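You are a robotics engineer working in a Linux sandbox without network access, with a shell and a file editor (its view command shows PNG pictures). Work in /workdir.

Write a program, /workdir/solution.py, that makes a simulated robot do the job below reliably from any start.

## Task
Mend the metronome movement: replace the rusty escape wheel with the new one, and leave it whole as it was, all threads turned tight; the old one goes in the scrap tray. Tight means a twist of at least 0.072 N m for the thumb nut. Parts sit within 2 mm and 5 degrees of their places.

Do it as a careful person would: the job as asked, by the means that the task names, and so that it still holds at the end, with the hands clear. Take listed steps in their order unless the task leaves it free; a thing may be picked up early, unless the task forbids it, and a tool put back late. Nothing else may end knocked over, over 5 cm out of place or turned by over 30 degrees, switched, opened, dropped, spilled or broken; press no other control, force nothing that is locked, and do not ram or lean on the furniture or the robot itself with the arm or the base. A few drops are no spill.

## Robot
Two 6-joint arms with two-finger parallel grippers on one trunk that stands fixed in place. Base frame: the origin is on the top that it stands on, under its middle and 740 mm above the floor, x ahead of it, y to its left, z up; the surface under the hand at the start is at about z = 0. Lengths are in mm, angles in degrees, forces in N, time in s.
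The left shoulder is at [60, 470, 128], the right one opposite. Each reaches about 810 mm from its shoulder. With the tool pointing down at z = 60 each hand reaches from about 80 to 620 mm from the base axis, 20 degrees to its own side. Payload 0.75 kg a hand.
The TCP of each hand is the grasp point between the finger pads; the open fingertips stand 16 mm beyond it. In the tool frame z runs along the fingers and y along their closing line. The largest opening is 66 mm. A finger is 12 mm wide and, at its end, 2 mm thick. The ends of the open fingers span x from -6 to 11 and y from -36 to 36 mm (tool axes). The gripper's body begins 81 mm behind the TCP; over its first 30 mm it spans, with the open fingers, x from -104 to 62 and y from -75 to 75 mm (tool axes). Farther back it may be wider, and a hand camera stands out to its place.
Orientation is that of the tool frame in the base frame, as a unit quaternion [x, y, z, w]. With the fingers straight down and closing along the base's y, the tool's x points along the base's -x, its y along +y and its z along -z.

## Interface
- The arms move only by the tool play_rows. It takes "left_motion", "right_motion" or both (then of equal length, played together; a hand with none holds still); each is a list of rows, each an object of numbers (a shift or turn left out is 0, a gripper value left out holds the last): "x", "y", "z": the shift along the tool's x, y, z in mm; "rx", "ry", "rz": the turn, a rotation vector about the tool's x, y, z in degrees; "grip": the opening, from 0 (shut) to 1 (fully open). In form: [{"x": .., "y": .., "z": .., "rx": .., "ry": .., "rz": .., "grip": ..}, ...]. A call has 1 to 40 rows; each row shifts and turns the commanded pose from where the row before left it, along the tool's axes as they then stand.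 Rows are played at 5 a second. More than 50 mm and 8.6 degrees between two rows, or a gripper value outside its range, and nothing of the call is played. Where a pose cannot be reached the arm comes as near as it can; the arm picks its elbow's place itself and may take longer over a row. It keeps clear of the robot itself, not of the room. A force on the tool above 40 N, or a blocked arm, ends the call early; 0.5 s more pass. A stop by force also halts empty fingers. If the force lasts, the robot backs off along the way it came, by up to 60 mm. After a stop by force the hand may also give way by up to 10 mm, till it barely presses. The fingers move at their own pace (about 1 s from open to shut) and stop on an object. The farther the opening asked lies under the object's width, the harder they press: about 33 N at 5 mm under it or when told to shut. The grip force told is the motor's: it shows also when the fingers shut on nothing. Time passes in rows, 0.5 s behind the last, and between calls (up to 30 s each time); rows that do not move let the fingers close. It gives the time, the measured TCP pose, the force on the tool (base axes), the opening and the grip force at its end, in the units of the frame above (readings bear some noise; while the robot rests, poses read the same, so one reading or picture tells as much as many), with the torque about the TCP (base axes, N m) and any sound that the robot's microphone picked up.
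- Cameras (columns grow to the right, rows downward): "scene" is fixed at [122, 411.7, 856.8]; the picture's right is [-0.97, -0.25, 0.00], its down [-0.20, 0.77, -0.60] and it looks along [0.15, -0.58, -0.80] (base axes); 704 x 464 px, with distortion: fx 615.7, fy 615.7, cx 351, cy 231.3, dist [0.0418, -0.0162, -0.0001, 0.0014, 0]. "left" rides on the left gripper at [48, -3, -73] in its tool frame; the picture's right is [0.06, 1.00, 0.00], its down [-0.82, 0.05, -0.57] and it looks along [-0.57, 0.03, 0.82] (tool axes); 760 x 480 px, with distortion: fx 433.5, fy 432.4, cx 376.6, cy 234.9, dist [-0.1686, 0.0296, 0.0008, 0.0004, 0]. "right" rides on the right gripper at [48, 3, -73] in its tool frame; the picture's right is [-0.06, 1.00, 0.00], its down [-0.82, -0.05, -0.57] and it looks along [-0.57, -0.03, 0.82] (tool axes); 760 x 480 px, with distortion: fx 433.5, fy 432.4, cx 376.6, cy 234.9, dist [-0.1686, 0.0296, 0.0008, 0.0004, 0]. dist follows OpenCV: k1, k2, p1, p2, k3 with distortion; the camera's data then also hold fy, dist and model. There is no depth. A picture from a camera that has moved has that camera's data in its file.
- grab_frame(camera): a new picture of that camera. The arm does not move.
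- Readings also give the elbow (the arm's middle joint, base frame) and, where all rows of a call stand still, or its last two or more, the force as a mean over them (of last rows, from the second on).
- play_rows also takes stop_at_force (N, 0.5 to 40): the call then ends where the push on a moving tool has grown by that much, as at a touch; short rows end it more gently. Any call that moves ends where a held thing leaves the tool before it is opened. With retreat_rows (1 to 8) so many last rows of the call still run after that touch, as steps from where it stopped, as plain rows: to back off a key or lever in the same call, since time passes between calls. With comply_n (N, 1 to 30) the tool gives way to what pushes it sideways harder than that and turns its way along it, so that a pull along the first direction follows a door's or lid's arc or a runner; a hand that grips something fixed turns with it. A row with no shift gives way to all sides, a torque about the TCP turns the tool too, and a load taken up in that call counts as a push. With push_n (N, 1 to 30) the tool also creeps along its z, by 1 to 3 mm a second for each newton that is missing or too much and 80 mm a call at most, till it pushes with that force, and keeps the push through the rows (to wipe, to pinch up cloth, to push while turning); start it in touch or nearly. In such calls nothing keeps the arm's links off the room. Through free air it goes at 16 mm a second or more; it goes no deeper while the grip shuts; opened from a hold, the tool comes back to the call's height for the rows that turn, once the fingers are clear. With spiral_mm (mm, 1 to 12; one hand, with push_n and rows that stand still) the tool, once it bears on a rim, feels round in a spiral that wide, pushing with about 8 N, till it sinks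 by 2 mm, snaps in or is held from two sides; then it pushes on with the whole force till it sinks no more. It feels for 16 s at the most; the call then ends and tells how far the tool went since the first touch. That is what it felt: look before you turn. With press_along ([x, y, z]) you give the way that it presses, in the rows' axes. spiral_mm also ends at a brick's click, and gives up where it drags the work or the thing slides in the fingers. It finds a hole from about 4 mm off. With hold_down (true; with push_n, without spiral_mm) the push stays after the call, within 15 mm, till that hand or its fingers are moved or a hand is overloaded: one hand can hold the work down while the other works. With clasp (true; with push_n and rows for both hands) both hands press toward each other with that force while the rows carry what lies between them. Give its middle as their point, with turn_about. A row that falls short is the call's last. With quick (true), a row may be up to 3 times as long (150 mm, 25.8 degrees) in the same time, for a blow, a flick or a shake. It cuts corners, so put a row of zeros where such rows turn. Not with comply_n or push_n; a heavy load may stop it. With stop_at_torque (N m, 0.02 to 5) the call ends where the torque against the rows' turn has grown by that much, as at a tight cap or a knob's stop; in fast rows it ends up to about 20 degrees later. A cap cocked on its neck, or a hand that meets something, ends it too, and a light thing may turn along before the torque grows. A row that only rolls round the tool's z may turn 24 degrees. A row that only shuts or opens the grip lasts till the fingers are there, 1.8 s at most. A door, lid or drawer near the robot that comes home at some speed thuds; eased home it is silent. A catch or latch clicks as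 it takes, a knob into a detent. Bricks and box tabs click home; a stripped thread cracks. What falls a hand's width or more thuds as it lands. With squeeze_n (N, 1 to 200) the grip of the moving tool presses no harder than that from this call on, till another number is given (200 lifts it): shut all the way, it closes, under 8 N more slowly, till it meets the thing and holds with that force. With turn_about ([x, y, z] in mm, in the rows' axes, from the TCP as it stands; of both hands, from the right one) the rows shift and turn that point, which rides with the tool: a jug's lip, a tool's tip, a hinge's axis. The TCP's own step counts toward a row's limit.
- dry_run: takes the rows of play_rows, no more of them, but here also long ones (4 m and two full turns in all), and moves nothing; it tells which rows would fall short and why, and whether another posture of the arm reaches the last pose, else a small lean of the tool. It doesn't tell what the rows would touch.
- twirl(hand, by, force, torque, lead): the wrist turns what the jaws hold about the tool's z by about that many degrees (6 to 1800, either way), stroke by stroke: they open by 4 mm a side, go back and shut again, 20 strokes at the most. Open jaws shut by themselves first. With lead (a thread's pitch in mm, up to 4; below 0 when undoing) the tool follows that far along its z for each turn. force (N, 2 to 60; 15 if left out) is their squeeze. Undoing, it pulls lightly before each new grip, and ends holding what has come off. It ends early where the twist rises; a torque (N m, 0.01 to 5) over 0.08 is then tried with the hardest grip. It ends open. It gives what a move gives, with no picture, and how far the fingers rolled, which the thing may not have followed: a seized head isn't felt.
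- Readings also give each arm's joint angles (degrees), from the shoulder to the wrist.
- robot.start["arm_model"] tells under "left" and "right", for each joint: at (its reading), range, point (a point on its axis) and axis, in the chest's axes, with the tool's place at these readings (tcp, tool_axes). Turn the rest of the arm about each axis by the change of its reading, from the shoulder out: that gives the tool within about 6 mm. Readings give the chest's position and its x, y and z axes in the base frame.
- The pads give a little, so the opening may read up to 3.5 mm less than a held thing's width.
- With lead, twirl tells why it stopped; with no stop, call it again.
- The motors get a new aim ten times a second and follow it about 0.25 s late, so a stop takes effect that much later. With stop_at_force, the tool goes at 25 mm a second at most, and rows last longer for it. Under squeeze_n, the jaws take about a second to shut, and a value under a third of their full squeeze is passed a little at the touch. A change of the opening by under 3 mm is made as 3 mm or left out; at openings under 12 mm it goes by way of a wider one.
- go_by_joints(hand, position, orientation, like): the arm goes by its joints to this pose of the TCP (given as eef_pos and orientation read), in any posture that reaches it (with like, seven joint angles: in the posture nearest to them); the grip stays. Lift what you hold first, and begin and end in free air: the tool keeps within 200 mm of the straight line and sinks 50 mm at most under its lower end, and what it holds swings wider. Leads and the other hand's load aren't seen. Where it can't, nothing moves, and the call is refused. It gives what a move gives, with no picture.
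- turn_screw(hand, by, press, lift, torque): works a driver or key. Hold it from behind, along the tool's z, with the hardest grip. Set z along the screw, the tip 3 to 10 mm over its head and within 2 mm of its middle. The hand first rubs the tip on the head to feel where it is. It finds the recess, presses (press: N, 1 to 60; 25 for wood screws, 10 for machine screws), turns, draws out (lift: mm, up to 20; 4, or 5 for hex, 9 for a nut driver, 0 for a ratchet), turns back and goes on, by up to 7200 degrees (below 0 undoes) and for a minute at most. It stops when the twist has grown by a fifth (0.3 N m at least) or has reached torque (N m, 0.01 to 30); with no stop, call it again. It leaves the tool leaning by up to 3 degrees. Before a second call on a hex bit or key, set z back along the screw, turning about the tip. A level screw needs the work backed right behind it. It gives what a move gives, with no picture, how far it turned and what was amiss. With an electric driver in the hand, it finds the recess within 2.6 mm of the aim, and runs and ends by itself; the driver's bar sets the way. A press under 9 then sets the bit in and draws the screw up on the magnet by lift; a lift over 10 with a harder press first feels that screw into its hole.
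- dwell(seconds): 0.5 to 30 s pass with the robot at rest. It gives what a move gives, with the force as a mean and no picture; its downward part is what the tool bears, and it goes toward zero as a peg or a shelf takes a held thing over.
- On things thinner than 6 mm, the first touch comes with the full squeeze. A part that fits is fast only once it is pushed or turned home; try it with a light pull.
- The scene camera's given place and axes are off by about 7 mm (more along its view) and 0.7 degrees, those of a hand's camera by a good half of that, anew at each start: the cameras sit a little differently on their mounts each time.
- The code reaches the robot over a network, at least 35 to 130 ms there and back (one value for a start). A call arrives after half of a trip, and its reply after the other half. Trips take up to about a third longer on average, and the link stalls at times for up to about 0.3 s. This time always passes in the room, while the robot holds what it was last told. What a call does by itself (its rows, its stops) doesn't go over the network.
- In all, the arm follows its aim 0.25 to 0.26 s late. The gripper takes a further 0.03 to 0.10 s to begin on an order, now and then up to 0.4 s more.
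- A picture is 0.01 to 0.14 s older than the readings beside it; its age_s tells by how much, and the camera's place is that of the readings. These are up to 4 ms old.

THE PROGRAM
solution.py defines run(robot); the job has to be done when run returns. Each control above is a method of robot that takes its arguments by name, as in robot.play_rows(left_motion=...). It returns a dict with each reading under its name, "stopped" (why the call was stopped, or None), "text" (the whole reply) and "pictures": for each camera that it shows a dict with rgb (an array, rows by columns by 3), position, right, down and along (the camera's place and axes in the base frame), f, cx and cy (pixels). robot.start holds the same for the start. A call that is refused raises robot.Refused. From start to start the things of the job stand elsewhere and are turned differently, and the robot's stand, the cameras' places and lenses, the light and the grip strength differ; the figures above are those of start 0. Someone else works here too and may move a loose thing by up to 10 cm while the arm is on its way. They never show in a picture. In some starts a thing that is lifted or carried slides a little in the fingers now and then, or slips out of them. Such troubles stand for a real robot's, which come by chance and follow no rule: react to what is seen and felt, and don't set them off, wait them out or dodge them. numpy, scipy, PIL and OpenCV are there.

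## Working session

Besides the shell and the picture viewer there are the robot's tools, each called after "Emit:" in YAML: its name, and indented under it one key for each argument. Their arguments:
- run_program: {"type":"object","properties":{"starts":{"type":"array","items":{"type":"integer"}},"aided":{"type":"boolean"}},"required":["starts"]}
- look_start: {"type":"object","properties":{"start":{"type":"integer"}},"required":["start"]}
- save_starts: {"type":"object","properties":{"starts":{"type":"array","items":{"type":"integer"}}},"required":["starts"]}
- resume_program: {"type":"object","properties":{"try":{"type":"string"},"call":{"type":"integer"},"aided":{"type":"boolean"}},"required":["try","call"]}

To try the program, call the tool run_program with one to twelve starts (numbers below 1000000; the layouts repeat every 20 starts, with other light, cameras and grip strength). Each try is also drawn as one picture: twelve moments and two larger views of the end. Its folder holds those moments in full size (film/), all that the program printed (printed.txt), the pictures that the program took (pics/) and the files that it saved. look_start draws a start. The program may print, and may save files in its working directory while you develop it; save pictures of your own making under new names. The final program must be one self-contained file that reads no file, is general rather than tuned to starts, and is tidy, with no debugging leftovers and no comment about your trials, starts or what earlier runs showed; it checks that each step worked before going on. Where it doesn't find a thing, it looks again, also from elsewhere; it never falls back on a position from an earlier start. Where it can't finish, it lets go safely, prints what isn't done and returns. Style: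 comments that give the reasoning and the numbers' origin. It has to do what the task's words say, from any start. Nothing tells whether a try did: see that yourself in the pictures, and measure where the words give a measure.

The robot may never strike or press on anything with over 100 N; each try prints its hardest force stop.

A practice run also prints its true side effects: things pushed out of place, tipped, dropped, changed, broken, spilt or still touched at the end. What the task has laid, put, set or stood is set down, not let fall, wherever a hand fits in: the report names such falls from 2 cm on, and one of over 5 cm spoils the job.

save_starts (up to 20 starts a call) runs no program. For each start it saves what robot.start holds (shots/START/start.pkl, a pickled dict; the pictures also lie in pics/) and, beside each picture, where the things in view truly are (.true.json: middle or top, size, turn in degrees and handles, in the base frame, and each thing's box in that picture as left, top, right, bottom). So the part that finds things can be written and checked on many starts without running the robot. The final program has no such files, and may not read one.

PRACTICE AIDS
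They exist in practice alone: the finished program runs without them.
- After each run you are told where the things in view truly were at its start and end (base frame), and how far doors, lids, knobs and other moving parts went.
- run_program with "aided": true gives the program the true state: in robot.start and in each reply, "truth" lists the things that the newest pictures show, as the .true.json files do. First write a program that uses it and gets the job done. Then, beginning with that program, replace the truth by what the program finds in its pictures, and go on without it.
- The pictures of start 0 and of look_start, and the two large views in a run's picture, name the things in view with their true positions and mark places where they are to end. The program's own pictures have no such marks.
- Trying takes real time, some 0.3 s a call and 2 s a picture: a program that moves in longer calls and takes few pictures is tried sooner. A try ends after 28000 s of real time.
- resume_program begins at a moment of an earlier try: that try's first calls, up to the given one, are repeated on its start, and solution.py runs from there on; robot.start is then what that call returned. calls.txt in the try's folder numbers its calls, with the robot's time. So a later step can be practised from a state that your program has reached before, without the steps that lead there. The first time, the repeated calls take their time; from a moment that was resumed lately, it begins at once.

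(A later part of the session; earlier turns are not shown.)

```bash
        """The arm that best reaches all the points upright, else the one that best reaches the first.
        With 6 mm to spare the elbow is bent enough for fine moves."""
        def spare(arm, points):
            return min(min(arm.spare(point) for point in points), 25)
        able = [arm for arm in self.arms if spare(arm, points) > 6]
        return max(able or self.arms, key=lambda arm: spare(arm, points if able else points[:1]) + 8 * (arm is self.arm))

    def things(self, but=None):
        """The shapes and poses of all that is known to stand about."""
        self.movement.shape = FRAME
        for part in self.parts:
            if part.fitted:
                part.pose = self.arm.place @ shift(*part.at)
                if part is not but:
                    self.movement.shape = self.movement.shape.joined(part.shape, part.at)
        loose = [part for part in self.parts if not part.fitted and part is not self.held]
        return [(thing.shape, thing.pose) for thing in [self.movement, self.tray, *loose]
                if thing is not but and thing.pose is not None]

    def roomiest(self, options, part):
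        """Of (cost, tool pose) the reachable pose that leaves the hand most room, up to 10 mm."""
        things = self.things(part)
        fingers, bulk = hand_points(part.width + 12)
        scored = []
        for cost, goal in options:
            q = None if goal is None else self.arm.solve(goal, margin=10)
            if q is not None:
                points = carry(goal, np.vstack([fingers, bulk]))
                room = min(shape.distance(carry(inverse(T), points)) for shape, T in things)
                room = min(room, carry(goal, bulk)[:, 2].min() - BOARD, 10)
                scored.append((room - cost - abs(q[5]) / 90, room, goal))
        if not scored:
            raise Trouble(f"the hand cannot get at {part.name}")
        log("roomiest", part.name, len(scored), max(scored, key=lambda option: option[0])[:2])
        return max(scored, key=lambda option: option[0])[2]

    # ---- Looking

    def look(self, target=None, tag="m"):
        """A picture for finding the target; the held part is measured in it on the way."""
        picture = self.arm.look()
        snap(self, picture, tag)
        if self.held:
            self.check_hold(picture)
            picture.blockers.append((self.held.shape, self.held.pose))
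        picture.blockers += self.things(target)
        return picture

    def tour(self, target, centre):
        """Pictures from 200 mm up of the ground about the centre, in widening rings, and then again
        from another side."""
        for turn in (0, 55):
            for radius, count in ((0, 1), (110, 5), (230, 9)):
                ring = [centre + rotation((0, 0, turn + 360 * k / count)) @ (radius, 0, 0) for k in range(count)]
                for point in sorted(ring, key=self.arm.spare, reverse=True):
                    view = self.arm.viewing(np.r_[np.clip(point[0], 190, 430), point[1], BOARD], 200, turn, 0.55)
                    if view is not None and 130 < point[0] < 490:
                        self.travel(view, None if self.held else OPENING)
                        yield self.look(target, "tour")

    def find_movement(self):
        """Finds the movement from above, and at the first time calibrates the arm on it."""
        arm, movement = self.arm, self.movement
        movement.pose = None
        for picture in self.tour(movement, self.around):
            for point in movement.suspects(picture)[:3] if arm.seated else ():
                fit = movement.recognise([picture], point, [BOARD], 0, (20, 20, 15, 4, 4, 8), 40)
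                log("movement?", point, fit.share, fit.shown, fit.T[:3, 3])
                if fit.share > 0.58 and fit.shown > 300:
                    arm.calibration.x[Calibration.PLACE] = *fit.T[:2, 3], heading(fit.T[:3, 0])
                    arm.calibration.jolt(20, 6)
                    self.learn(picture, fit)
                    return self.overlook()
        raise Trouble("the movement is not to be seen")

    def overlook(self):
        """Close looks at the movement. Different rolls and leans tell the joints' errors apart."""
        arm = self.arm
        views = [(150, 20, 0, 0), (120, 110, 0, 0), (120, -70, 0, 0), (125, 0, 18, -8), (115, 50, 0, 12)]
        for height, turn, outward, sideways in views[:1 if arm.trained else None]:
            middle = self.movement.middle
            view = arm.viewing(middle, height, turn, 0.15)
            self.travel(view if view is None else arm.within_reach(arm.leaned(view, middle, outward, sideways), middle))
            self.sight()
        arm.trained = True

    def expected(self, picture):
        """The movement's pose, as the picture would have it under a calibration x."""
        calibration, q = self.arm.calibration, self.arm.q
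        return lambda x: picture.eye @ inverse(calibration.eye(q, x)) @ calibration.place(x)

    def learn(self, picture, fit):
        self.arm.calibration.learn(self.expected(picture), fit, FRAME.pivot, (0.08, 0.08, 0.2, 0.12, 0.12, 0.06))
        self.movement.pose = self.arm.place
        self.around = self.movement.middle
        picture.eye = self.arm.eye

    def sight(self, part=None):
        """Looks at the movement, and so learns where the hand truly is beside it. A part in it
        whose height is in doubt is left out of the model and then measured."""
        arm = self.arm
        picture = self.look(self.movement)
        own = list(picture.blockers)
        self.things(part)
        picture.blockers += [(part.shape, part.pose)] if part else []
        shape, T = self.movement.shape, arm.place
        sigma = np.maximum(2 * arm.calibration.spread(self.expected(picture), shape.pivot), (1, 1, 1, 0.5, 0.5, 0.5))
        fit = locate([picture], shape, T, sigma, 2 * sigma[:3].max())
        if fit.share < 0.62 and fit.shown > 80:
            fit = best([fit] + [locate([picture], shape, T @ nudge((0, 0, z, 0, 0, turn), shape.pivot),
                                       np.maximum(sigma, (8, 8, 2, 1, 1, 4)), 25)
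                                for z in (-sigma[2], sigma[2]) for turn in (-6, 0, 6)])
        moved = offset(inverse(T) @ fit.T, shape.pivot)
        log("sight", fit.share, fit.shown, "sigma", sigma, "moved", moved)
        if fit.shown > 80:
            if fit.share < 0.5:
                self.movement.pose = None
                raise Trouble("the movement is not where it was")
            if np.any(np.abs(moved) > 1.5 * sigma):
                arm.calibration.jolt(norm(moved[:2]), abs(moved[5]))
            self.learn(picture, fit)
        picture.blockers = own
        if part:
            self.gauge(picture, part)

    def gauge(self, picture, part):
        """Measures how high a part sits on its pin."""
        T = self.arm.place @ shift(*part.at)
        fit = best(refine([picture], part.shape, T @ shift(z=z) @ spin(turn), (0.15, 0.15, 3, 0.1, 0.1, 3), (4, 3, 2, 2))
                   for z in (-2, 0, 2) for turn in (part.turns if part.round else [0]))
        log("gauge", part.name, fit.share, fit.shown, offset(inverse(self.arm.place @ shift(*part.home)) @ fit.T))
        if fit.share < 0.45:
            part.pose, part.at = T, None
            raise Trouble(f"{part.name} is not on its pin")
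        part.at[2] += (inverse(T) @ fit.T)[2, 3]

    def find(self, thing):
        """Finds a loose thing: first where it last was, then all about, with either arm."""
        centre = self.around if thing.pose is None else thing.middle
        if thing.pose is not None and self.examine(thing, centre):
            return
        for arm in [self.arm] + [arm for arm in self.arms if arm is not self.arm and not self.held]:
            self.use(arm)
            tried = []
            for picture in self.tour(thing, centre):
                for point in thing.suspects(picture)[:3]:
                    if all(norm(point - other) > 25 for other in tried):
                        tried.append(point)
                        if self.examine(thing, point):
                            return
        raise Trouble(f"{thing.name} is not to be found")

    def examine(self, thing, point):
        """Two close looks at the point, from sides where the movement does not hide it. True if the
        thing is there."""
        arm, pictures = self.arm, []
        for turn in (40, -40, 100, -100, 150, -150):
            view = arm.viewing(point, TRAVEL + thing.radius, turn)
            if view is None or len(pictures) == 2:
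                continue
            back = inverse(arm.place)
            aim, eye = carry(back, [point + 5 * UP]), carry(back, (view @ arm.calibration.mount())[:3, 3])
            self.things(thing)
            if self.movement.shape.distance(aim) < 8 or not self.movement.shape.hides(aim, eye, 5)[0]:
                self.travel(view, None if self.held else OPENING)
                pictures.append(self.look(thing, "examine"))
        if not pictures:
            return False
        pictures.sort(key=lambda picture: -np.sum(picture.shows(point + thing.radius * unit(NUT.corners - (0, 0, 5)))))
        sigma = np.array([5, 5, 3, 1, 1, 6])
        fit = NO_FIT if thing.pose is None else locate(pictures, thing.shape, thing.pose, sigma, 20, 3)
        grounds = [BOARD, 0, BOARD + TRAY_FLOOR] + [30, 45, PLATE_TOP] * bool(norm((point - self.around)[:2]) < 80)
        for lean in thing.tilts:
            log("examine", thing.name, point, lean, fit.share, fit.shown, fit.T[:3, 3], tilt(fit.T))
            if fit.share < 0.64:
                loose = sigma + (0, 0, 0, 8, 8, 0) * np.array(lean % 180 != 0)
                fit = best([fit, thing.recognise(pictures, point, grounds, lean, loose, 30)])
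        log("examined", thing.name, fit.share, fit.shown, fit.T[:3, 3], tilt(fit.T), heading(fit.T[:3, 0]))
        if fit.share < 0.52 or fit.shown < 0.35 * len(thing.shape.points):
            return False
        thing.pose = fit.T
        if thing in self.parts:
            at = inverse(arm.place) @ fit.T
            miss = at[:3, 3] - thing.home
            if norm(miss[:2]) < 2.5 and miss[2] < (5.5 if thing in self.nuts else 1.5) and tilt(at) < UPRIGHT:
                thing.at = thing.home + max(miss[2], 0) * UP
        return True

    def free_spot(self, part, arms):
        """A point on the bare board, near the movement, with room for the part and the open fingers,
        that these arms reach. Room for the plate is kept while it is still to be parked."""
        bare, taken = np.zeros((2, *GROUND.shape[:2]), bool)
        points = GROUND.reshape(-1, 3)
        far = np.max([np.linalg.norm(points - arm.chain.points[0], axis=1) for arm in arms], axis=0)
        cost = np.where(far < 555, np.linalg.norm(points - self.around, axis=1) + 0.3 * far, np.inf)
        waiting = [self.plate] * (self.plate.fitted and self.old.fitted and part is not self.plate) + [part]
        for count, picture in enumerate(self.tour(None, self.around)):
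            seen = bare_board(picture)
            bare, taken = bare | seen[0], taken | seen[1]
            room = CELL * cv2.distanceTransform(np.uint8(bare & ~taken), cv2.DIST_L2, 5).ravel()
            for thing in waiting:
                size = 60 if thing is self.plate else 28
                costs = np.where(room > size, cost, np.inf)
                spot = points[costs.argmin()]
                if np.isfinite(costs.min()):
                    room = np.minimum(room, np.linalg.norm(points - spot, axis=1) - size)
                elif thing is part or count < 4:
                    break
            else:
                log("spot", part.name, count, spot)
                return spot
        raise Trouble(f"there is no room for {part.name}")

    # ---- Picking up and putting down

    def close(self, part):
        """Shuts the fingers on the part. They centre it, and square the plate's knob."""
        arm = self.arm
        arm.shut(part.squeeze)
        if not -3.5 < arm.width - part.width < 2:
            arm.open(part.width + 8)
            raise Trouble(f"the fingers missed {part.name}")
        hold = inverse(arm.tool) @ part.pose
        self.held, self.hold, part.at = part, shift(y=-carry(hold, part.grip)[1]) @ hold, None
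        self.closed = self.hold

    def check_hold(self, picture):
        """Measures the held part in the fingers."""
        part, tool = self.held, self.arm.tool
        if self.arm.width < part.width - 4:
            raise Trouble(f"{part.name} has slipped out")
        tight = locate([picture], part.shape, tool @ self.closed, (1, 1, 0.3, 0.5, 0.5, 3), 3)
        wide = locate([picture], part.shape, tool @ self.hold, (3, 3, 3, 6, 6, 3), 6, 3)
        log("hold", part.name, self.arm.width, "tight", tight.share, tight.shown, offset(inverse(tool @ self.closed) @ tight.T, part.grip), "wide", wide.share, offset(inverse(tool @ self.closed) @ wide.T, part.grip))
        part.pose = wide.T if wide.share > tight.share + 0.1 else tight.T
        self.hold = inverse(tool) @ part.pose

    def let_go(self):
        """Opens the fingers, and draws them back along their length."""
        arm, part = self.arm, self.held
        part.pose, self.held = arm.tool @ self.hold, None
        arm.open(part.width + 8)
        arm.move(arm.within_reach(arm.tool @ shift(z=-24)), 40)

    def pick(self, part):
        """Picks up a loose part that has just been found. A toppled one is taken across its level
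        diameter, with the hand leaning halfway toward it."""
        arm, leaning = self.arm, tilt(part.pose)
        along, turned = heading(part.pose[:3, 2]), heading(part.pose[:3, 0])
        if leaning > UPRIGHT and part.round:
            options = [(abs(pitch - min(leaning / 2, 36)) / 3, part.grasp(along + yaw, side * pitch))
                       for yaw, side in ((0, 1), (180, -1)) for pitch in (36, 30, 20, 10)]
        else:
            # A wheel goes in as the old one stood if it is taken at the yaw that it will be fitted with.
            yaws = [(2 * (k % 6 > 0), part.yaws[0] + 15 * k) for k in range(24)] if part.round else enumerate(part.yaws)
            options = [(cost + abs(pitch), part.grasp(turned + yaw, pitch))
                       for cost, yaw in yaws for pitch in (0, -12, -24)]
        grasp = inverse(part.pose) @ self.roomiest(options, part)
        self.travel(arm.within_reach(part.pose @ grasp @ shift(z=-32)), part.width + 12)
        for back, speed in ((9, 60), (0, 30)):
            fit = locate([self.look(part, "pick")], part.shape, part.pose, (3, 3, 0.4, 0.4, 0.4, 3), 5, 3)
            log("pick", part.name, fit.share, fit.shown, offset(inverse(part.pose) @ fit.T))
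            if fit.share < 0.45:
                raise Trouble(f"{part.name} is not where it was")
            part.pose = fit.T
            arm.move(part.pose @ grasp @ shift(z=-back), speed)
        arm.settle(part.pose @ grasp, 0.7, 0.8)
        self.close(part)
        self.look(None, "held")
        arm.move(arm.within_reach(shift(z=15) @ arm.tool), 30, free=False)

    def standing(self, tool, point):
        """The tool's pose, turned from this one by 38 degrees at most (its body must clear the board),
        that stands the held part upright on the point."""
        T = tool @ self.hold
        T = pose(rotation(unit(np.cross(T[:3, 2], UP)) * min(tilt(T), 38))) @ T
        return shift(*point[:2] - T[:2, 3], point[2] - self.held.shape.lowest(T)) @ T @ inverse(self.hold)

    def carry_to(self, points):
        """Brings the held part just above the best of these points, and gives its goal there."""
        arm, options = self.arm, []
        for k, point in enumerate(points):
            for yaw in range(0, 360, 20):
                upright = self.standing(hand(point, yaw), point)
                goal = arm.within_reach(shift(z=7) @ upright, point)
                if goal is not None:
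                    options.append((k / 4 + angle_between(goal[:3, 2], upright[:3, 2]), goal))
        return self.roomiest(options, self.held)

    def put(self, above):
        """Sets the held part down from 7 mm above its place."""
        arm = self.arm
        self.travel(above)
        arm.settle(above, 2, 3)
        arm.sink(above[2, 3] - 10, 1)
        self.let_go()
E
cat > parts/60_job.py <<'E'


# --------------------------------------------------------------------------------------
# The job.
# --------------------------------------------------------------------------------------

STROKE = 163.0      # degrees either side of the last joint's middle; it can turn by 175
PITCH = 0.7         # mm a turn, that of an M4 thread
NUT_FREE = 63.4     # a nut's height from which it is about to leave its thread


class Job(Bench):
    """Each step can be begun again from whatever a mishap has left."""

    def mend(self):
        self.attempt(self.prepare)
        for part in (*self.nuts[::-1], self.plate):
            self.attempt(self.set_aside, part)
        self.attempt(self.scrap)
        for part in (self.new, self.plate, *self.nuts):
            self.attempt(self.refit, part)
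        self.attempt(self.inspect)

    def attempt(self, step, *parts, tries=6):
        for count in range(1, tries + 1):
            try:
                log("STEP", step.__name__, *[p.name for p in parts], count, "t", self.arm.reply["t"])
                checkpoint(self, "_".join([step.__name__, *[str(self.parts.index(p)) for p in parts], str(count)]))
                if count > 1:
                    self.recover()
                return step(*parts)
            except Trouble as trouble:
                log("TROUBLE", trouble)
                print(f"{trouble}; {'trying again' if count < tries else 'giving up'}")
                if count == tries:
                    raise

    def recover(self):
        """Gets the hand clear, and takes stock."""
        arm, part = self.arm, self.held
        if part and arm.width < part.width - 4:
            part.pose, self.held = arm.tool @ self.hold, None
            part.pose[2, 3] = BOARD
        if not self.held:
            arm.open(arm.width + 9)
        arm.calibration.jolt(2, 2)
        self.rise()
        if self.movement.pose is None:
            self.find_movement()

    def over(self, part):
        """The point above a part's place in the movement that the hand must reach."""
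        return carry(self.arm.place, (*(part.home + part.grip)[:2], HOVER))

    def prepare(self):
        """Nothing is taken apart before the new wheel and the tray have been seen."""
        if self.movement.pose is None:
            first = self.arm_for(self.around)
            for self.arm in sorted(self.arms, key=lambda arm: arm is first):
                self.park() if self.arm is not first else None
            self.find_movement()
        self.use(self.arm_for(*map(self.over, self.nuts)))
        self.find(self.tray)
        self.find(self.new)

    # ---- Taking apart

    def set_aside(self, part):
        """Takes a nut or the plate off, and parks it on the board."""
        if not part.fitted and not self.held:
            self.find(part)
            if not part.fitted and FRAME.distance(carry(inverse(self.arm.place), [part.middle * (1, 1, 0) + 20 * UP])) > 0:
                return                              # it has come to lie beside the movement
        if part.fitted:
            self.use(self.arm_for(self.over(part)))
            if part in self.nuts:
                self.unscrew(part)
        spot = self.free_spot(part, [self.arm])
        if not self.held:
            self.draw(part) if part.fitted else self.pick(part)
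        self.put(self.carry_to([spot]))

    def reach_for(self, part, yaw, across):
        """Brings the open fingers about a part in the movement."""
        arm = self.arm

        def goal(height):
            self.things()
            return shift(z=height) @ part.grasp(yaw)
        self.travel(goal(22), part.width + 8)
        self.sight(part)
        arm.move(goal(9), 40)
        arm.settle(goal(8), across + 0.3, 1.5)
        self.sight()
        arm.move(goal(0), 20)
        arm.settle(goal(0), across, 0.8)
        self.things()

    def yaw_over(self, part):
        """The first of the part's yaws that the wrist can take there, its middle one for a nut."""
        arm, point = self.arm, self.over(part)
        if part in self.nuts:
            return arm.bearing(point)
        yaws = [heading(arm.place[:3, 0]) + yaw for yaw in part.yaws]
        return next(yaw for yaw in yaws if abs(wrap(yaw - arm.bearing(point))) < 155)

    def draw(self, part):
        """Lifts a part straight off its pin."""
        arm = self.arm
        self.reach_for(part, self.yaw_over(part), 0.7)
        rise = part.tip + 4 - part.at[2]
        self.close(part)
        self.look(None, "held")
        start = arm.tool
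        for height in np.linspace(0, rise, int(rise / 12) + 2)[1:]:
            arm.move(shift(z=height) @ start, 15, free=False)
        arm.calibration.jolt(0.5, 0.5)
        self.sight()

    def regrip(self, nut, roll):
        """Opens the fingers, rolls them round the nut, and measures its height."""
        arm = self.arm
        arm.open(nut.width + 8)
        arm.twist(carry(arm.place, nut.at), roll)
        arm.calibration.jolt(0.2, 0.3)
        self.sight(nut)
        self.things()
        arm.settle(nut.grasp(arm.yaw_for(nut.middle, roll)), 1.2, 1, PAD)

    def turn(self, nut, roll, squeeze, **options):
        """Grips the nut and turns it; False if its torque ended the turn."""
        arm = self.arm
        arm.shut(squeeze)
        if abs(arm.width - nut.width + 0.5) > 3:
            raise Trouble(f"the fingers missed {nut.name}")
        before = arm.q[5]
        done = arm.twist(carry(arm.place, nut.at), roll, free=False, **options)
        nut.at[2] = np.clip(nut.at[2] + (arm.q[5] - before) / 360 * PITCH, nut.home[2], NUT_FREE + 0.7)
        log("turn", nut.name, before, arm.q[5], done, "w", arm.width, arm.reply[arm.side + "_grip_force"], arm.reply[arm.side + "_ft_torque"])
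        return done

    def unscrew(self, nut):
        """Turns a nut until it is seen at the thread's end, and then nearly two turns more."""
        arm, spare = self.arm, 2
        self.reach_for(nut, arm.yaw_for(self.over(nut), -STROKE), 1.2)
        for _ in range(16):
            spare -= nut.at[2] > NUT_FREE
            self.turn(nut, STROKE, 28 if nut.at[2] < nut.home[2] + 0.4 else nut.squeeze)
            if spare == 0:
                return arm.open(nut.width + 8)
            self.regrip(nut, -STROKE)
        raise Trouble(f"{nut.name} does not come loose")

    def bring(self, part, destination):
        """Gets the part upright into a hand that reaches the destination (a point for each arm). If
        it lies on its side, or no one arm reaches both, it is stood on the board in between."""
        for _ in range(5):
            if not self.held:
                if not part.fitted:
                    self.find(part)
                    if part.fitted and part is not self.old:
                        return
                source = self.over(part) if part.fitted else carry(part.pose, part.grip) + PAD[2] * UP
                arm = self.arm_for(source, destination())
                if arm is not self.arm:
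                    self.use(arm)
                    if not part.fitted:
                        self.find(part)
                self.draw(part) if part.fitted else self.pick(part)
            if self.arm.spare(destination()) > 3 and 180 - tilt(self.hold) < 6:
                return
            self.put(self.carry_to([self.free_spot(part, self.arms)]))
        raise Trouble(f"{part.name} cannot be taken up as it must")

    def in_tray(self):
        x, y, z = carry(inverse(self.tray.pose), self.old.middle)
        return abs(x) < 47 and abs(y) < 37 and z < TRAY_RIM + 10

    def scrap(self):
        """Sets the rusty wheel down in the tray, 22 mm or more from its walls."""
        def spots():
            return carry(self.tray.pose, [(0, 0, TRAY_FLOOR)] + [(*c, TRAY_FLOOR) for c in box(0, 0, 24, 14)])

        def destination():
            return max(spots() + 31 * UP, key=self.arm.spare)
        if not self.old.fitted and not self.held:
            self.find(self.old)
        self.find(self.tray)
        if self.old.fitted or self.held or not self.in_tray():
            self.bring(self.old, destination)
            above = self.carry_to(spots())
            self.travel(self.arm.within_reach(shift(z=TRAVEL - above[2, 3]) @ above))
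            fit = locate([self.look(self.tray, "tray")], TRAY, self.tray.pose, (3, 3, 1, 0.5, 0.5, 2), 12)
            log("tray", fit.share, fit.shown, offset(inverse(self.tray.pose) @ fit.T))
            if fit.share < 0.5:
                raise Trouble("the scrap tray is not where it was")
            self.tray.pose = fit.T
            self.put(self.carry_to(spots()))
            self.find(self.old)
            if not self.in_tray():
                raise Trouble("the rusty wheel is not in the tray")

    # ---- Putting together

    def refit(self, part):
        arm = self.arm
        if not part.fitted:
            self.bring(part, lambda: self.over(part))
        if self.held:
            self.thread(part)
        if part in self.nuts:
            self.screw_down(part)

    def thread(self, part):
        """Sets the held part over its pin and lowers it. If it lands on the pin's tip, it is lifted
        and tried again, in the end a little to each side."""
        arm = self.arm
        yaw = arm.yaw_for(self.over(part), STROKE) if part in self.nuts else self.yaw_over(part)

        def goal(height, aside=(0, 0)):
            place = carry(arm.place, (*part.home[:2], height)) + rotation((0, 0, yaw)) @ (*aside, 0)
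            if part.round:
                return self.standing(hand(place, yaw), place)
            return pose(arm.place[:3, :3], place) @ inverse(self.hold)
        if part is self.plate:                      # it hides what is under it, so look from beside
            self.travel(max((shift(z=TRAVEL - HOVER) @ goal(part.tip + 12) @ shift(y=y) for y in (-95, 95)),
                            key=lambda T: arm.spare(T[:3, 3])))
            arm.calibration.jolt(0.5, 0.5)
            self.sight()
        self.travel(goal(part.tip + 12))
        self.sight()
        for aside in ((0, 0), (0, 0), (0.9, 0), (-0.9, 0), (0, 0.9), (0, -0.9), (1.7, 0), (-1.7, 0)):
            arm.move(goal(part.tip + 3.5, aside), 30)
            self.sight()
            arm.settle(arm.raised(goal(part.tip, aside), 2), 0.45, 0.9, self.hold[:3, 3])
            log("hover", part.name, aside, offset(inverse(arm.place @ shift(*part.home[:2], part.tip)) @ arm.tool @ self.hold))
            if arm.sink(goal(part.tip - 3.5)[2, 3]):
                break
            log("blocked", offset(inverse(arm.place @ shift(*part.home[:2], part.tip)) @ arm.tool @ self.hold))
            arm.calibration.jolt(0.5, 0.3)
        else:
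            raise Trouble(f"{part.name} does not go on its pin")
        rest = NUT_FREE + 0.6 if part in self.nuts else part.home[2]
        for height in np.arange(part.tip - 8, rest + 1.5, -8):
            arm.move(goal(height), 12, free=False)
        arm.sink(goal(rest - 2.5)[2, 3], 3)
        log("rest", part.name, offset(inverse(arm.place @ shift(*part.home)) @ arm.tool @ self.hold))
        part.at = np.r_[part.home[:2], rest]
        if part in self.nuts:
            self.held = None                        # the fingers stay shut for the first turn
            self.turn(part, -STROKE, 10, press=0.7, stop_at_torque=0.05)
            return
        self.let_go()
        arm.calibration.jolt(0.5, 0.5)
        self.sight(part)
        if part.at[2] > part.home[2] + 1.3:
            self.things()
            part.at = None
            raise Trouble(f"{part.name} has not gone down")

    def screw_down(self, nut):
        """Runs the nut down with a light grip, which slips at its seat, and then tightens it. The stop
        is set to 1.6 times the 0.072 N m asked; a grip of 28 N slips at about 0.19, short of harm."""
        arm = self.arm
        if norm(carry(arm.tool, PAD) - carry(arm.place, nut.at + nut.grip)) > 5:
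            self.use(self.arm_for(self.over(nut)))
            arm = self.arm
            self.reach_for(nut, arm.yaw_for(self.over(nut), STROKE), 1.2)
        for _ in range(16):
            self.regrip(nut, STROKE)
            if nut.at[2] > nut.home[2] + 0.35:
                self.turn(nut, -STROKE, 10, press=0.7, stop_at_torque=0.05)
            elif not self.turn(nut, -50, 28, pace=6, stop_at_torque=0.115):
                self.tight.append(nut)
                return arm.open(nut.width + 8)
        raise Trouble(f"{nut.name} does not run down")

    def inspect(self):
        """A last look at every part."""
        for part in (self.plate, *self.nuts):
            self.travel(self.arm.viewing(self.over(part) * (1, 1, 0) + PLATE_TOP * UP, TRAVEL), OPENING)
            self.sight(part)
            if part.at[2] > part.home[2] + (0.5 if part in self.nuts else 1.3):
                raise Trouble(f"{part.name} is not seated")
        self.scrap()

    def leave(self):
        """Sets down what is held, and takes the hand away."""
        self.recover()
        if self.held:
            self.put(self.carry_to([self.free_spot(self.held, [self.arm])]))
        self.park()


def run(robot):
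    job = Job(robot)
    job.tight = []
    try:
        job.mend()
        print("The movement is mended.")
    except Trouble as trouble:
        print(f"Not done: {trouble}.")
    job.leave()
E
python - <<'E'
s=open('/workdir/parts/25_shapes.py').read()
s=s.replace("NUT_RADIUS, NUT_HEIGHT = 7.36, 11.0","NUT_FOOT, NUT_RADIUS, NUT_HEIGHT = 60.0, 7.36, 11.0")
open('/workdir/parts/25_shapes.py','w').write(s)
E
python build.py; python -m pyflakes solution.py 2>/dev/null | head; python -c "
import pickle,solution as S
class R: pass
r=R(); r.start=pickle.load(open('shots/3/start.pkl','rb')); j=S.Job(r); print(j.around, j.arm_for(j.around).side, len(j.things()))"
```

```text
[315.61328975 -29.13299713   0.        ] left 0
```

```bash
cd /workdir && ls && wc -l parts/* && cat parts/10_geometry.py parts/20_tracker.py
```

```text
an1.py
an2.py
an3.py
ba0.py
base.py
build.py
calib.py
ck.py
dev.py
exp1.py
exp2.py
exp_id.py
expc.py
expd.py
fits0.pkl
fits1.pkl
id1.py
id2.py
id3.py
id4.py
id5.py
kin.py
lg
model0.py
mont.py
mounts.pkl
old
parts
pics
plt.py
runs
shots
show.py
solution.py
start0
t1.py
t2.py
t3.py
t4.py
v.py
vis.py
wm.py
   82 parts/10_geometry.py
  261 parts/20_tracker.py
  106 parts/25_shapes.py
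  439 parts/30_arm.py
  105 parts/40_find.py
  380 parts/50_bench.py
  303 parts/60_job.py
 1676 total
from functools import cached_property

import cv2
import numpy as np
from scipy.spatial import ConvexHull
from scipy.spatial.transform import Rotation


# --------------------------------------------------------------------------------------
# Rigid poses: 4 x 4 matrices, lengths in mm, angles in degrees.
# --------------------------------------------------------------------------------------

UP = np.array([0.0, 0.0, 1.0])


def rotation(vector):
    return Rotation.from_rotvec(np.array(vector, float), degrees=True).as_matrix()


def rotvec(matrix):
    return Rotation.from_matrix(matrix).as_rotvec(degrees=True)


def pose(R=None, p=(0, 0, 0)):
    T = np.eye(4)
    if R is not None:
        T[:3, :3] = R
    T[:3, 3] = p
    return T


def shift(x=0.0, y=0.0, z=0.0):
    return pose(None, (x, y, z))


def spin(degrees):
    return pose(rotation((0, 0, degrees)))


def inverse(T):
    return pose(T[:3, :3].T, -T[:3, :3].T @ T[:3, 3])


def carry(T, points):
    return np.asarray(points, float) @ T[:3, :3].T + T[:3, 3]


def nudge(step, pivot=(0, 0, 0)):
    """The pose that turns by step[3:] about the pivot and then shifts by step[:3]."""
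    R = rotation(step[3:])
    return pose(R, np.asarray(step[:3]) + pivot - R @ np.asarray(pivot, float))


def offset(T, pivot=(0, 0, 0)):
    """The inverse of nudge."""
    return np.r_[carry(T, pivot) - pivot, rotvec(T[:3, :3])]


def unit(v):
    v = np.asarray(v, float)
    return v / np.maximum(np.linalg.norm(v, axis=-1, keepdims=True), 1e-9)


def norm(v):
    return float(np.linalg.norm(v))


def angle_between(a, b):
    return float(np.degrees(np.arccos(np.clip(unit(a) @ unit(b), -1, 1))))


def swing(a, b):
    """The smallest rotation that takes direction a to direction b."""
    return rotation(unit(np.cross(a, b)) * angle_between(a, b))


def heading(v):
    return float(np.degrees(np.arctan2(v[1], v[0])))


def wrap(degrees, period=360.0):
    return (degrees + period / 2) % period - period / 2


# --------------------------------------------------------------------------------------
# Seeing: a wire model of a thing is laid over the edges in a picture.
# --------------------------------------------------------------------------------------

class Shape:
    """A wire model: points along its edges, upright rods, and convex solids that hide things."""

    STEP = 1.2          # mm between edge points: some 5 px at working distance

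    def __init__(self, pivot=(0, 0, 0)):
        self.pivot = np.array(pivot, float)
        self.steps = [nudge(0.01 * e, self.pivot) for e in np.eye(6)]
        self.points = np.zeros((0, 3))
        self.tangents = np.zeros((0, 3))
        self.rods = []
        self.solids = []
        self.corners = np.zeros((0, 3))

    def add(self, points, tangents):
        self.points = np.vstack([self.points, points])
        self.tangents = np.vstack([self.tangents, np.broadcast_to(unit(tangents), points.shape)])
        return self

    def line(self, a, b, step=STEP):
        a, b = np.array(a, float), np.array(b, float)
        n = max(1, int(norm(b - a) / step))
        return self.add(a + np.outer((np.arange(n) + 1.0) / (n + 1), b - a), b - a)

    def outline(self, corners, z, step=STEP):
        for a, b in zip(corners, corners[1:] + corners[:1]):
            self.line((*a, z), (*b, z), step)
        return self

    def circle(self, x, y, r, z):
        a = np.linspace(0, 2 * np.pi, max(12, int(2 * np.pi * r / self.STEP)), endpoint=False)
        return self.add(np.c_[x + r * np.cos(a), y + r * np.sin(a), z + 0 * a],
                        np.c_[-np.sin(a), np.cos(a), 0 * a])

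    def solid(self, corners):
        self.solids.append(np.unique(ConvexHull(corners).equations.round(6), axis=0))
        self.corners = np.vstack([self.corners, corners])
        return self

    def prism(self, corners, z0, z1, step=STEP):
        for c in corners:
            self.line((*c, z0), (*c, z1), step)
        self.solid([(*c, z) for c in corners for z in (z0, z1)])
        return self.outline(corners, z0, step).outline(corners, z1, step)

    def cylinder(self, x, y, r, z0, z1, rims=(0, 1)):
        a = np.radians(np.arange(0, 360, 30))
        self.solid([(x + r * np.cos(t), y + r * np.sin(t), z) for t in a for z in (z0, z1)])
        self.rods.append((x, y, r, z0, z1))
        for k in rims:
            self.circle(x, y, r, (z0, z1)[k])
        return self

    def joined(self, other, place=(0, 0, 0)):
        both = Shape(self.pivot).add(self.points, self.tangents)
        both.add(other.points + place, other.tangents)
        x, y, z = place
        both.rods = self.rods + [(a + x, b + y, r, z0 + z, z1 + z) for a, b, r, z0, z1 in other.rods]
        both.solids = self.solids + [np.c_[s[:, :3], s[:, 3] - s[:, :3] @ place] for s in other.solids]
        both.corners = np.vstack([self.corners, other.corners + place])
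        return both

    def lowest(self, T):
        return carry(T, self.corners)[:, 2].min()

    def distance(self, points):
        """About how near the points come to the solids."""
        return min((points @ planes[:, :3].T + planes[:, 3]).max(axis=1).min() for planes in self.solids)

    def edges(self, eye):
        """Edge points and their directions, with the rods' outlines as seen from eye."""
        points = [self.points]
        for x, y, r, z0, z1 in self.rods:
            to_eye = eye[:2] - (x, y)
            if norm(to_eye) > 3 * r:
                z = np.linspace(z0, z1, int((z1 - z0) / self.STEP) + 2)[1:-1]
                for side in (-1, 1):
                    a = np.radians(heading(to_eye)) + side * np.arccos(r / norm(to_eye))
                    points.append(np.c_[x + r * np.cos(a) + 0 * z, y + r * np.sin(a) + 0 * z, z])
        points = np.vstack(points)
        return points, np.vstack([self.tangents, np.tile(UP, (len(points) - len(self.points), 1))])

    def hides(self, points, eye, margin):
        """Which points lie, seen from eye, behind a solid grown by margin."""
        hidden = np.zeros(len(points), bool)
        for planes in self.solids:
            height = points @ planes[:, :3].T + planes[:, 3] - margin
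            rate = (eye - points) @ planes[:, :3].T
            with np.errstate(divide="ignore", invalid="ignore"):
                cut = -height / rate
            enter = np.where(rate < 0, cut, 0).max(axis=1)
            leave = np.where(rate > 0, cut, 1).min(axis=1)
            hidden |= np.maximum(enter, 0) < np.minimum(leave, 1)
        return hidden


class Picture:
    """A picture, its camera's pose (eye), and the shapes and poses of what may block the view."""

    EDGE = 0.022        # the least change of log colour per pixel that counts as an edge

    def __init__(self, shot, eye, blockers=()):
        self.rgb, self.eye, self.blockers = shot["rgb"], eye, list(blockers)
        self.height, self.width = self.rgb.shape[:2]
        self.focal = np.array([shot["f"], shot.get("fy", shot["f"])])
        self.centre = np.array([shot["cx"], shot["cy"]])
        self.dist = np.array(shot.get("dist", np.zeros(5)), float)
        # In log colour an edge is as strong in shade as in light; the 14 keeps the grain of
        # dark parts down.
        self.log = cv2.GaussianBlur(np.log(self.rgb.astype(np.float32) + 14), (0, 0), 0.7)

    @cached_property
    def tensor(self):
        """The products xx, xy and yy of the picture's gradients."""
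        gx, gy = (cv2.Sobel(self.log, cv2.CV_32F, *d) / 8 for d in ((1, 0), (0, 1)))
        return [v.mean(axis=2) for v in (gx * gx, gx * gy, gy * gy)]

    @cached_property
    def directions(self):
        """Cosine and sine of twice the edges' angle, so that an edge's two senses count alike."""
        xx, xy, yy = self.tensor
        return [cv2.GaussianBlur(v / (xx + yy + (2 * self.EDGE) ** 2), (0, 0), 1.2) for v in (xx - yy, 2 * xy)]

    def project(self, points):
        """Pixels of points. Those behind the camera, or beyond the lens model, fall outside."""
        ahead = (points - self.eye[:3, 3]) @ self.eye[:3, :3]
        xy = ahead[:, :2] / np.maximum(ahead[:, 2:], 1e-3)
        x, y = xy.T
        k1, k2, p1, p2, k3 = self.dist
        r2 = np.minimum(x * x + y * y, 2.5)
        x, y = np.clip(x, -2, 2), np.clip(y, -2, 2)
        xy = xy * (1 + r2 * (k1 + r2 * (k2 + r2 * k3)))[:, None] + np.c_[
            2 * p1 * x * y + p2 * (r2 + 2 * x * x), p1 * (r2 + 2 * y * y) + 2 * p2 * x * y]
        return np.clip(xy * self.focal + self.centre, -9999, 9999)

    def ground(self, pixels, height):
        """The points at this height that the pixels show."""
        K = np.diag([*self.focal, 1.0])
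        K[:2, 2] = self.centre
        xy = cv2.undistortPointsIter(np.array(pixels, float).reshape(-1, 1, 2), K, self.dist, None,
                                     None, (cv2.TERM_CRITERIA_COUNT, 20, 0))[:, 0]
        rays = np.c_[xy, np.ones(len(xy))] @ self.eye[:3, :3].T
        return self.eye[:3, 3] + rays * (height - self.eye[2, 3]) / np.minimum(rays[:, 2:], -0.05)

    def shows(self, points):
        pixels = self.project(points)
        shown = np.all((pixels > 4) & (pixels < (self.width - 5, self.height - 5)), axis=1)
        for shape, T in self.blockers:
            back = inverse(T)
            shown[shown] = ~shape.hides(carry(back, points[shown]), carry(back, self.eye[:3, 3]), 0.3)
        return shown

    @staticmethod
    def sample(image, pixels):
        pixels = pixels.astype(np.float32)
        return cv2.remap(image, pixels[..., 0], pixels[..., 1], cv2.INTER_LINEAR,
                         borderMode=cv2.BORDER_REPLICATE)

    def visible(self, shape, T):
        """The shape's edge points in view, their pixels, and the edges' normals in the picture."""
        eye = carry(inverse(T), self.eye[:3, 3])
        points, tangents = shape.edges(eye)
        keep = self.shows(carry(T, points))
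        keep &= np.abs(np.sum(tangents * unit(points - eye), axis=1)) < 0.96     # not end-on
        keep[keep] = ~shape.hides(points[keep], eye, -0.15)
        points, tangents = points[keep], tangents[keep]
        pixels = self.project(carry(T, points))
        along = unit(self.project(carry(T, points + 0.1 * tangents)) - pixels)
        return points, pixels, along[:, ::-1] * (1, -1)

    def nearest_edges(self, pixels, normals, reach):
        """How far along its normal each point's edge lies, and how strong it is (0 to 1)."""
        line = pixels[:, None] + np.arange(-reach - 2, reach + 3)[None, :, None] * normals[:, None]
        along = (normals[:, ::-1] * (1, -1))[:, None]
        colour = sum(self.sample(self.log, line + k * along) for k in (-1.5, 0, 1.5)) / 3
        s = np.sqrt(np.mean((colour[:, 2:] - colour[:, :-2]) ** 2, axis=2)) / 2
        left, mid, right = s[:, :-2], s[:, 1:-1], s[:, 2:]
        steps = np.arange(-reach, reach + 1)
        worth = ((mid >= left) & (mid > right) & (mid > self.EDGE)) * mid / (mid + 4 * self.EDGE)
        worth = worth * np.exp(-0.5 * (steps / (0.6 * reach)) ** 2)
        best = worth.argmax(axis=1)
        a, b, c = (v[np.arange(len(s)), best] for v in (left, mid, right))
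        fine = np.clip(0.5 * (a - c) / np.minimum(a - 2 * b + c, -1e-6), -0.5, 0.5)
        return steps[best] + fine, (worth.max(axis=1) > 0) * b / (b + 2 * self.EDGE)

    def measure(self, shape, T, reach):
        """A row for each edge point in view: the pixels to its edge, that edge's strength, and the
        pixels by which the point moves for each mm and degree of the shape."""
        points, pixels, normals = self.visible(shape, T)
        if len(points) == 0:
            return np.zeros((0, 8))
        moved = (self.project(carry(T @ step, points)) for step in shape.steps)
        slopes = [np.sum((m - pixels) * normals, axis=1) / 0.01 for m in moved]
        return np.transpose([*self.nearest_edges(pixels, normals, reach), *slopes])

    def slides(self, shape, T, mm, count):
        """Poses slid level, by up to about mm, to where most edges fit."""
        _, pixels, normals = self.visible(shape, T)
        if len(pixels) < 8:
            return []
        pivot = carry(T, shape.pivot)
        radius = int(mm * self.focal[0] / norm(pivot - self.eye[:3, 3])) + 1
        cos2, sin2 = (np.pad(v, radius) for v in self.directions)
        score = np.zeros((2 * radius + 1,) * 2, np.float32)
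        for (u, v), (a, b) in zip(pixels.round().astype(int), normals):
            window = np.s_[v:v + 2 * radius + 1, u:u + 2 * radius + 1]
            score += cos2[window] * float(a * a - b * b) + sin2[window] * float(2 * a * b)
        peaks = np.argwhere(score == cv2.dilate(score, np.ones((7, 7))))
        peaks = peaks[np.argsort(-score[tuple(peaks.T)])[:count], ::-1] - radius
        ends = self.ground(pixels.mean(axis=0) + np.vstack([(0, 0), peaks]), pivot[2])
        return [shift(*(end - ends[0])) @ T for end in ends[1:]]


class Fit:
    """A shape's pose, and how well the pictures bear it out."""

    def __init__(self, T, matched, shown, info):
        self.T, self.matched, self.shown, self.info = T, matched, shown, info
        self.share = matched / max(shown, 1)
        self.score = matched - 0.3 * shown      # by chance, about 0.3 of the points find an edge


NO_FIT = Fit(np.eye(4), 0, 0, np.zeros((6, 6)))


def best(fits):
    return max(fits, key=lambda fit: fit.score)


def refine(pictures, shape, T, sigma, reaches=(7, 5, 4, 3, 2, 2), prior=None):
    """Robust least squares on the edges. sigma (mm and degrees, the shape's axes) tells how far
    the shape may be from the prior pose."""
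    prior = T if prior is None else prior
    stiffness = np.diag(1 / np.asarray(sigma, float) ** 2)
    for reach in reaches:
        table = np.vstack([picture.measure(shape, T, reach) for picture in pictures])
        if len(table) < 8:
            return Fit(T, 0, len(table), np.zeros((6, 6)))
        gap, strength, J = table[:, 0], table[:, 1], table[:, 2:]
        away = offset(inverse(prior) @ T, shape.pivot)
        step = np.zeros(6)
        for width in (reach, 0.6 * reach, 0.4 * reach, 0.4 * reach):
            miss = gap - J @ step
            # Neighbouring points err alike, so each counts as if it scattered by 1.5 px.
            weight = strength / (1 + (miss / width) ** 2) ** 2 / 1.5 ** 2
            info = J.T @ (J * weight[:, None])
            step = np.linalg.solve(info + stiffness, J.T @ (weight * gap) - stiffness @ away)
        T = T @ nudge(step, shape.pivot)
    return Fit(T, float(np.sum((strength > 0) * np.exp(-0.5 * (miss / 0.9) ** 2))), len(table), info)


def locate(pictures, shape, T, sigma, mm, count=2):
    """The best fit from the guess T and from its most promising slides by up to mm."""
    starts = [T] + pictures[0].slides(shape, T, mm, count)
    return best(refine(pictures, shape, start, sigma) for start in starts)
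```

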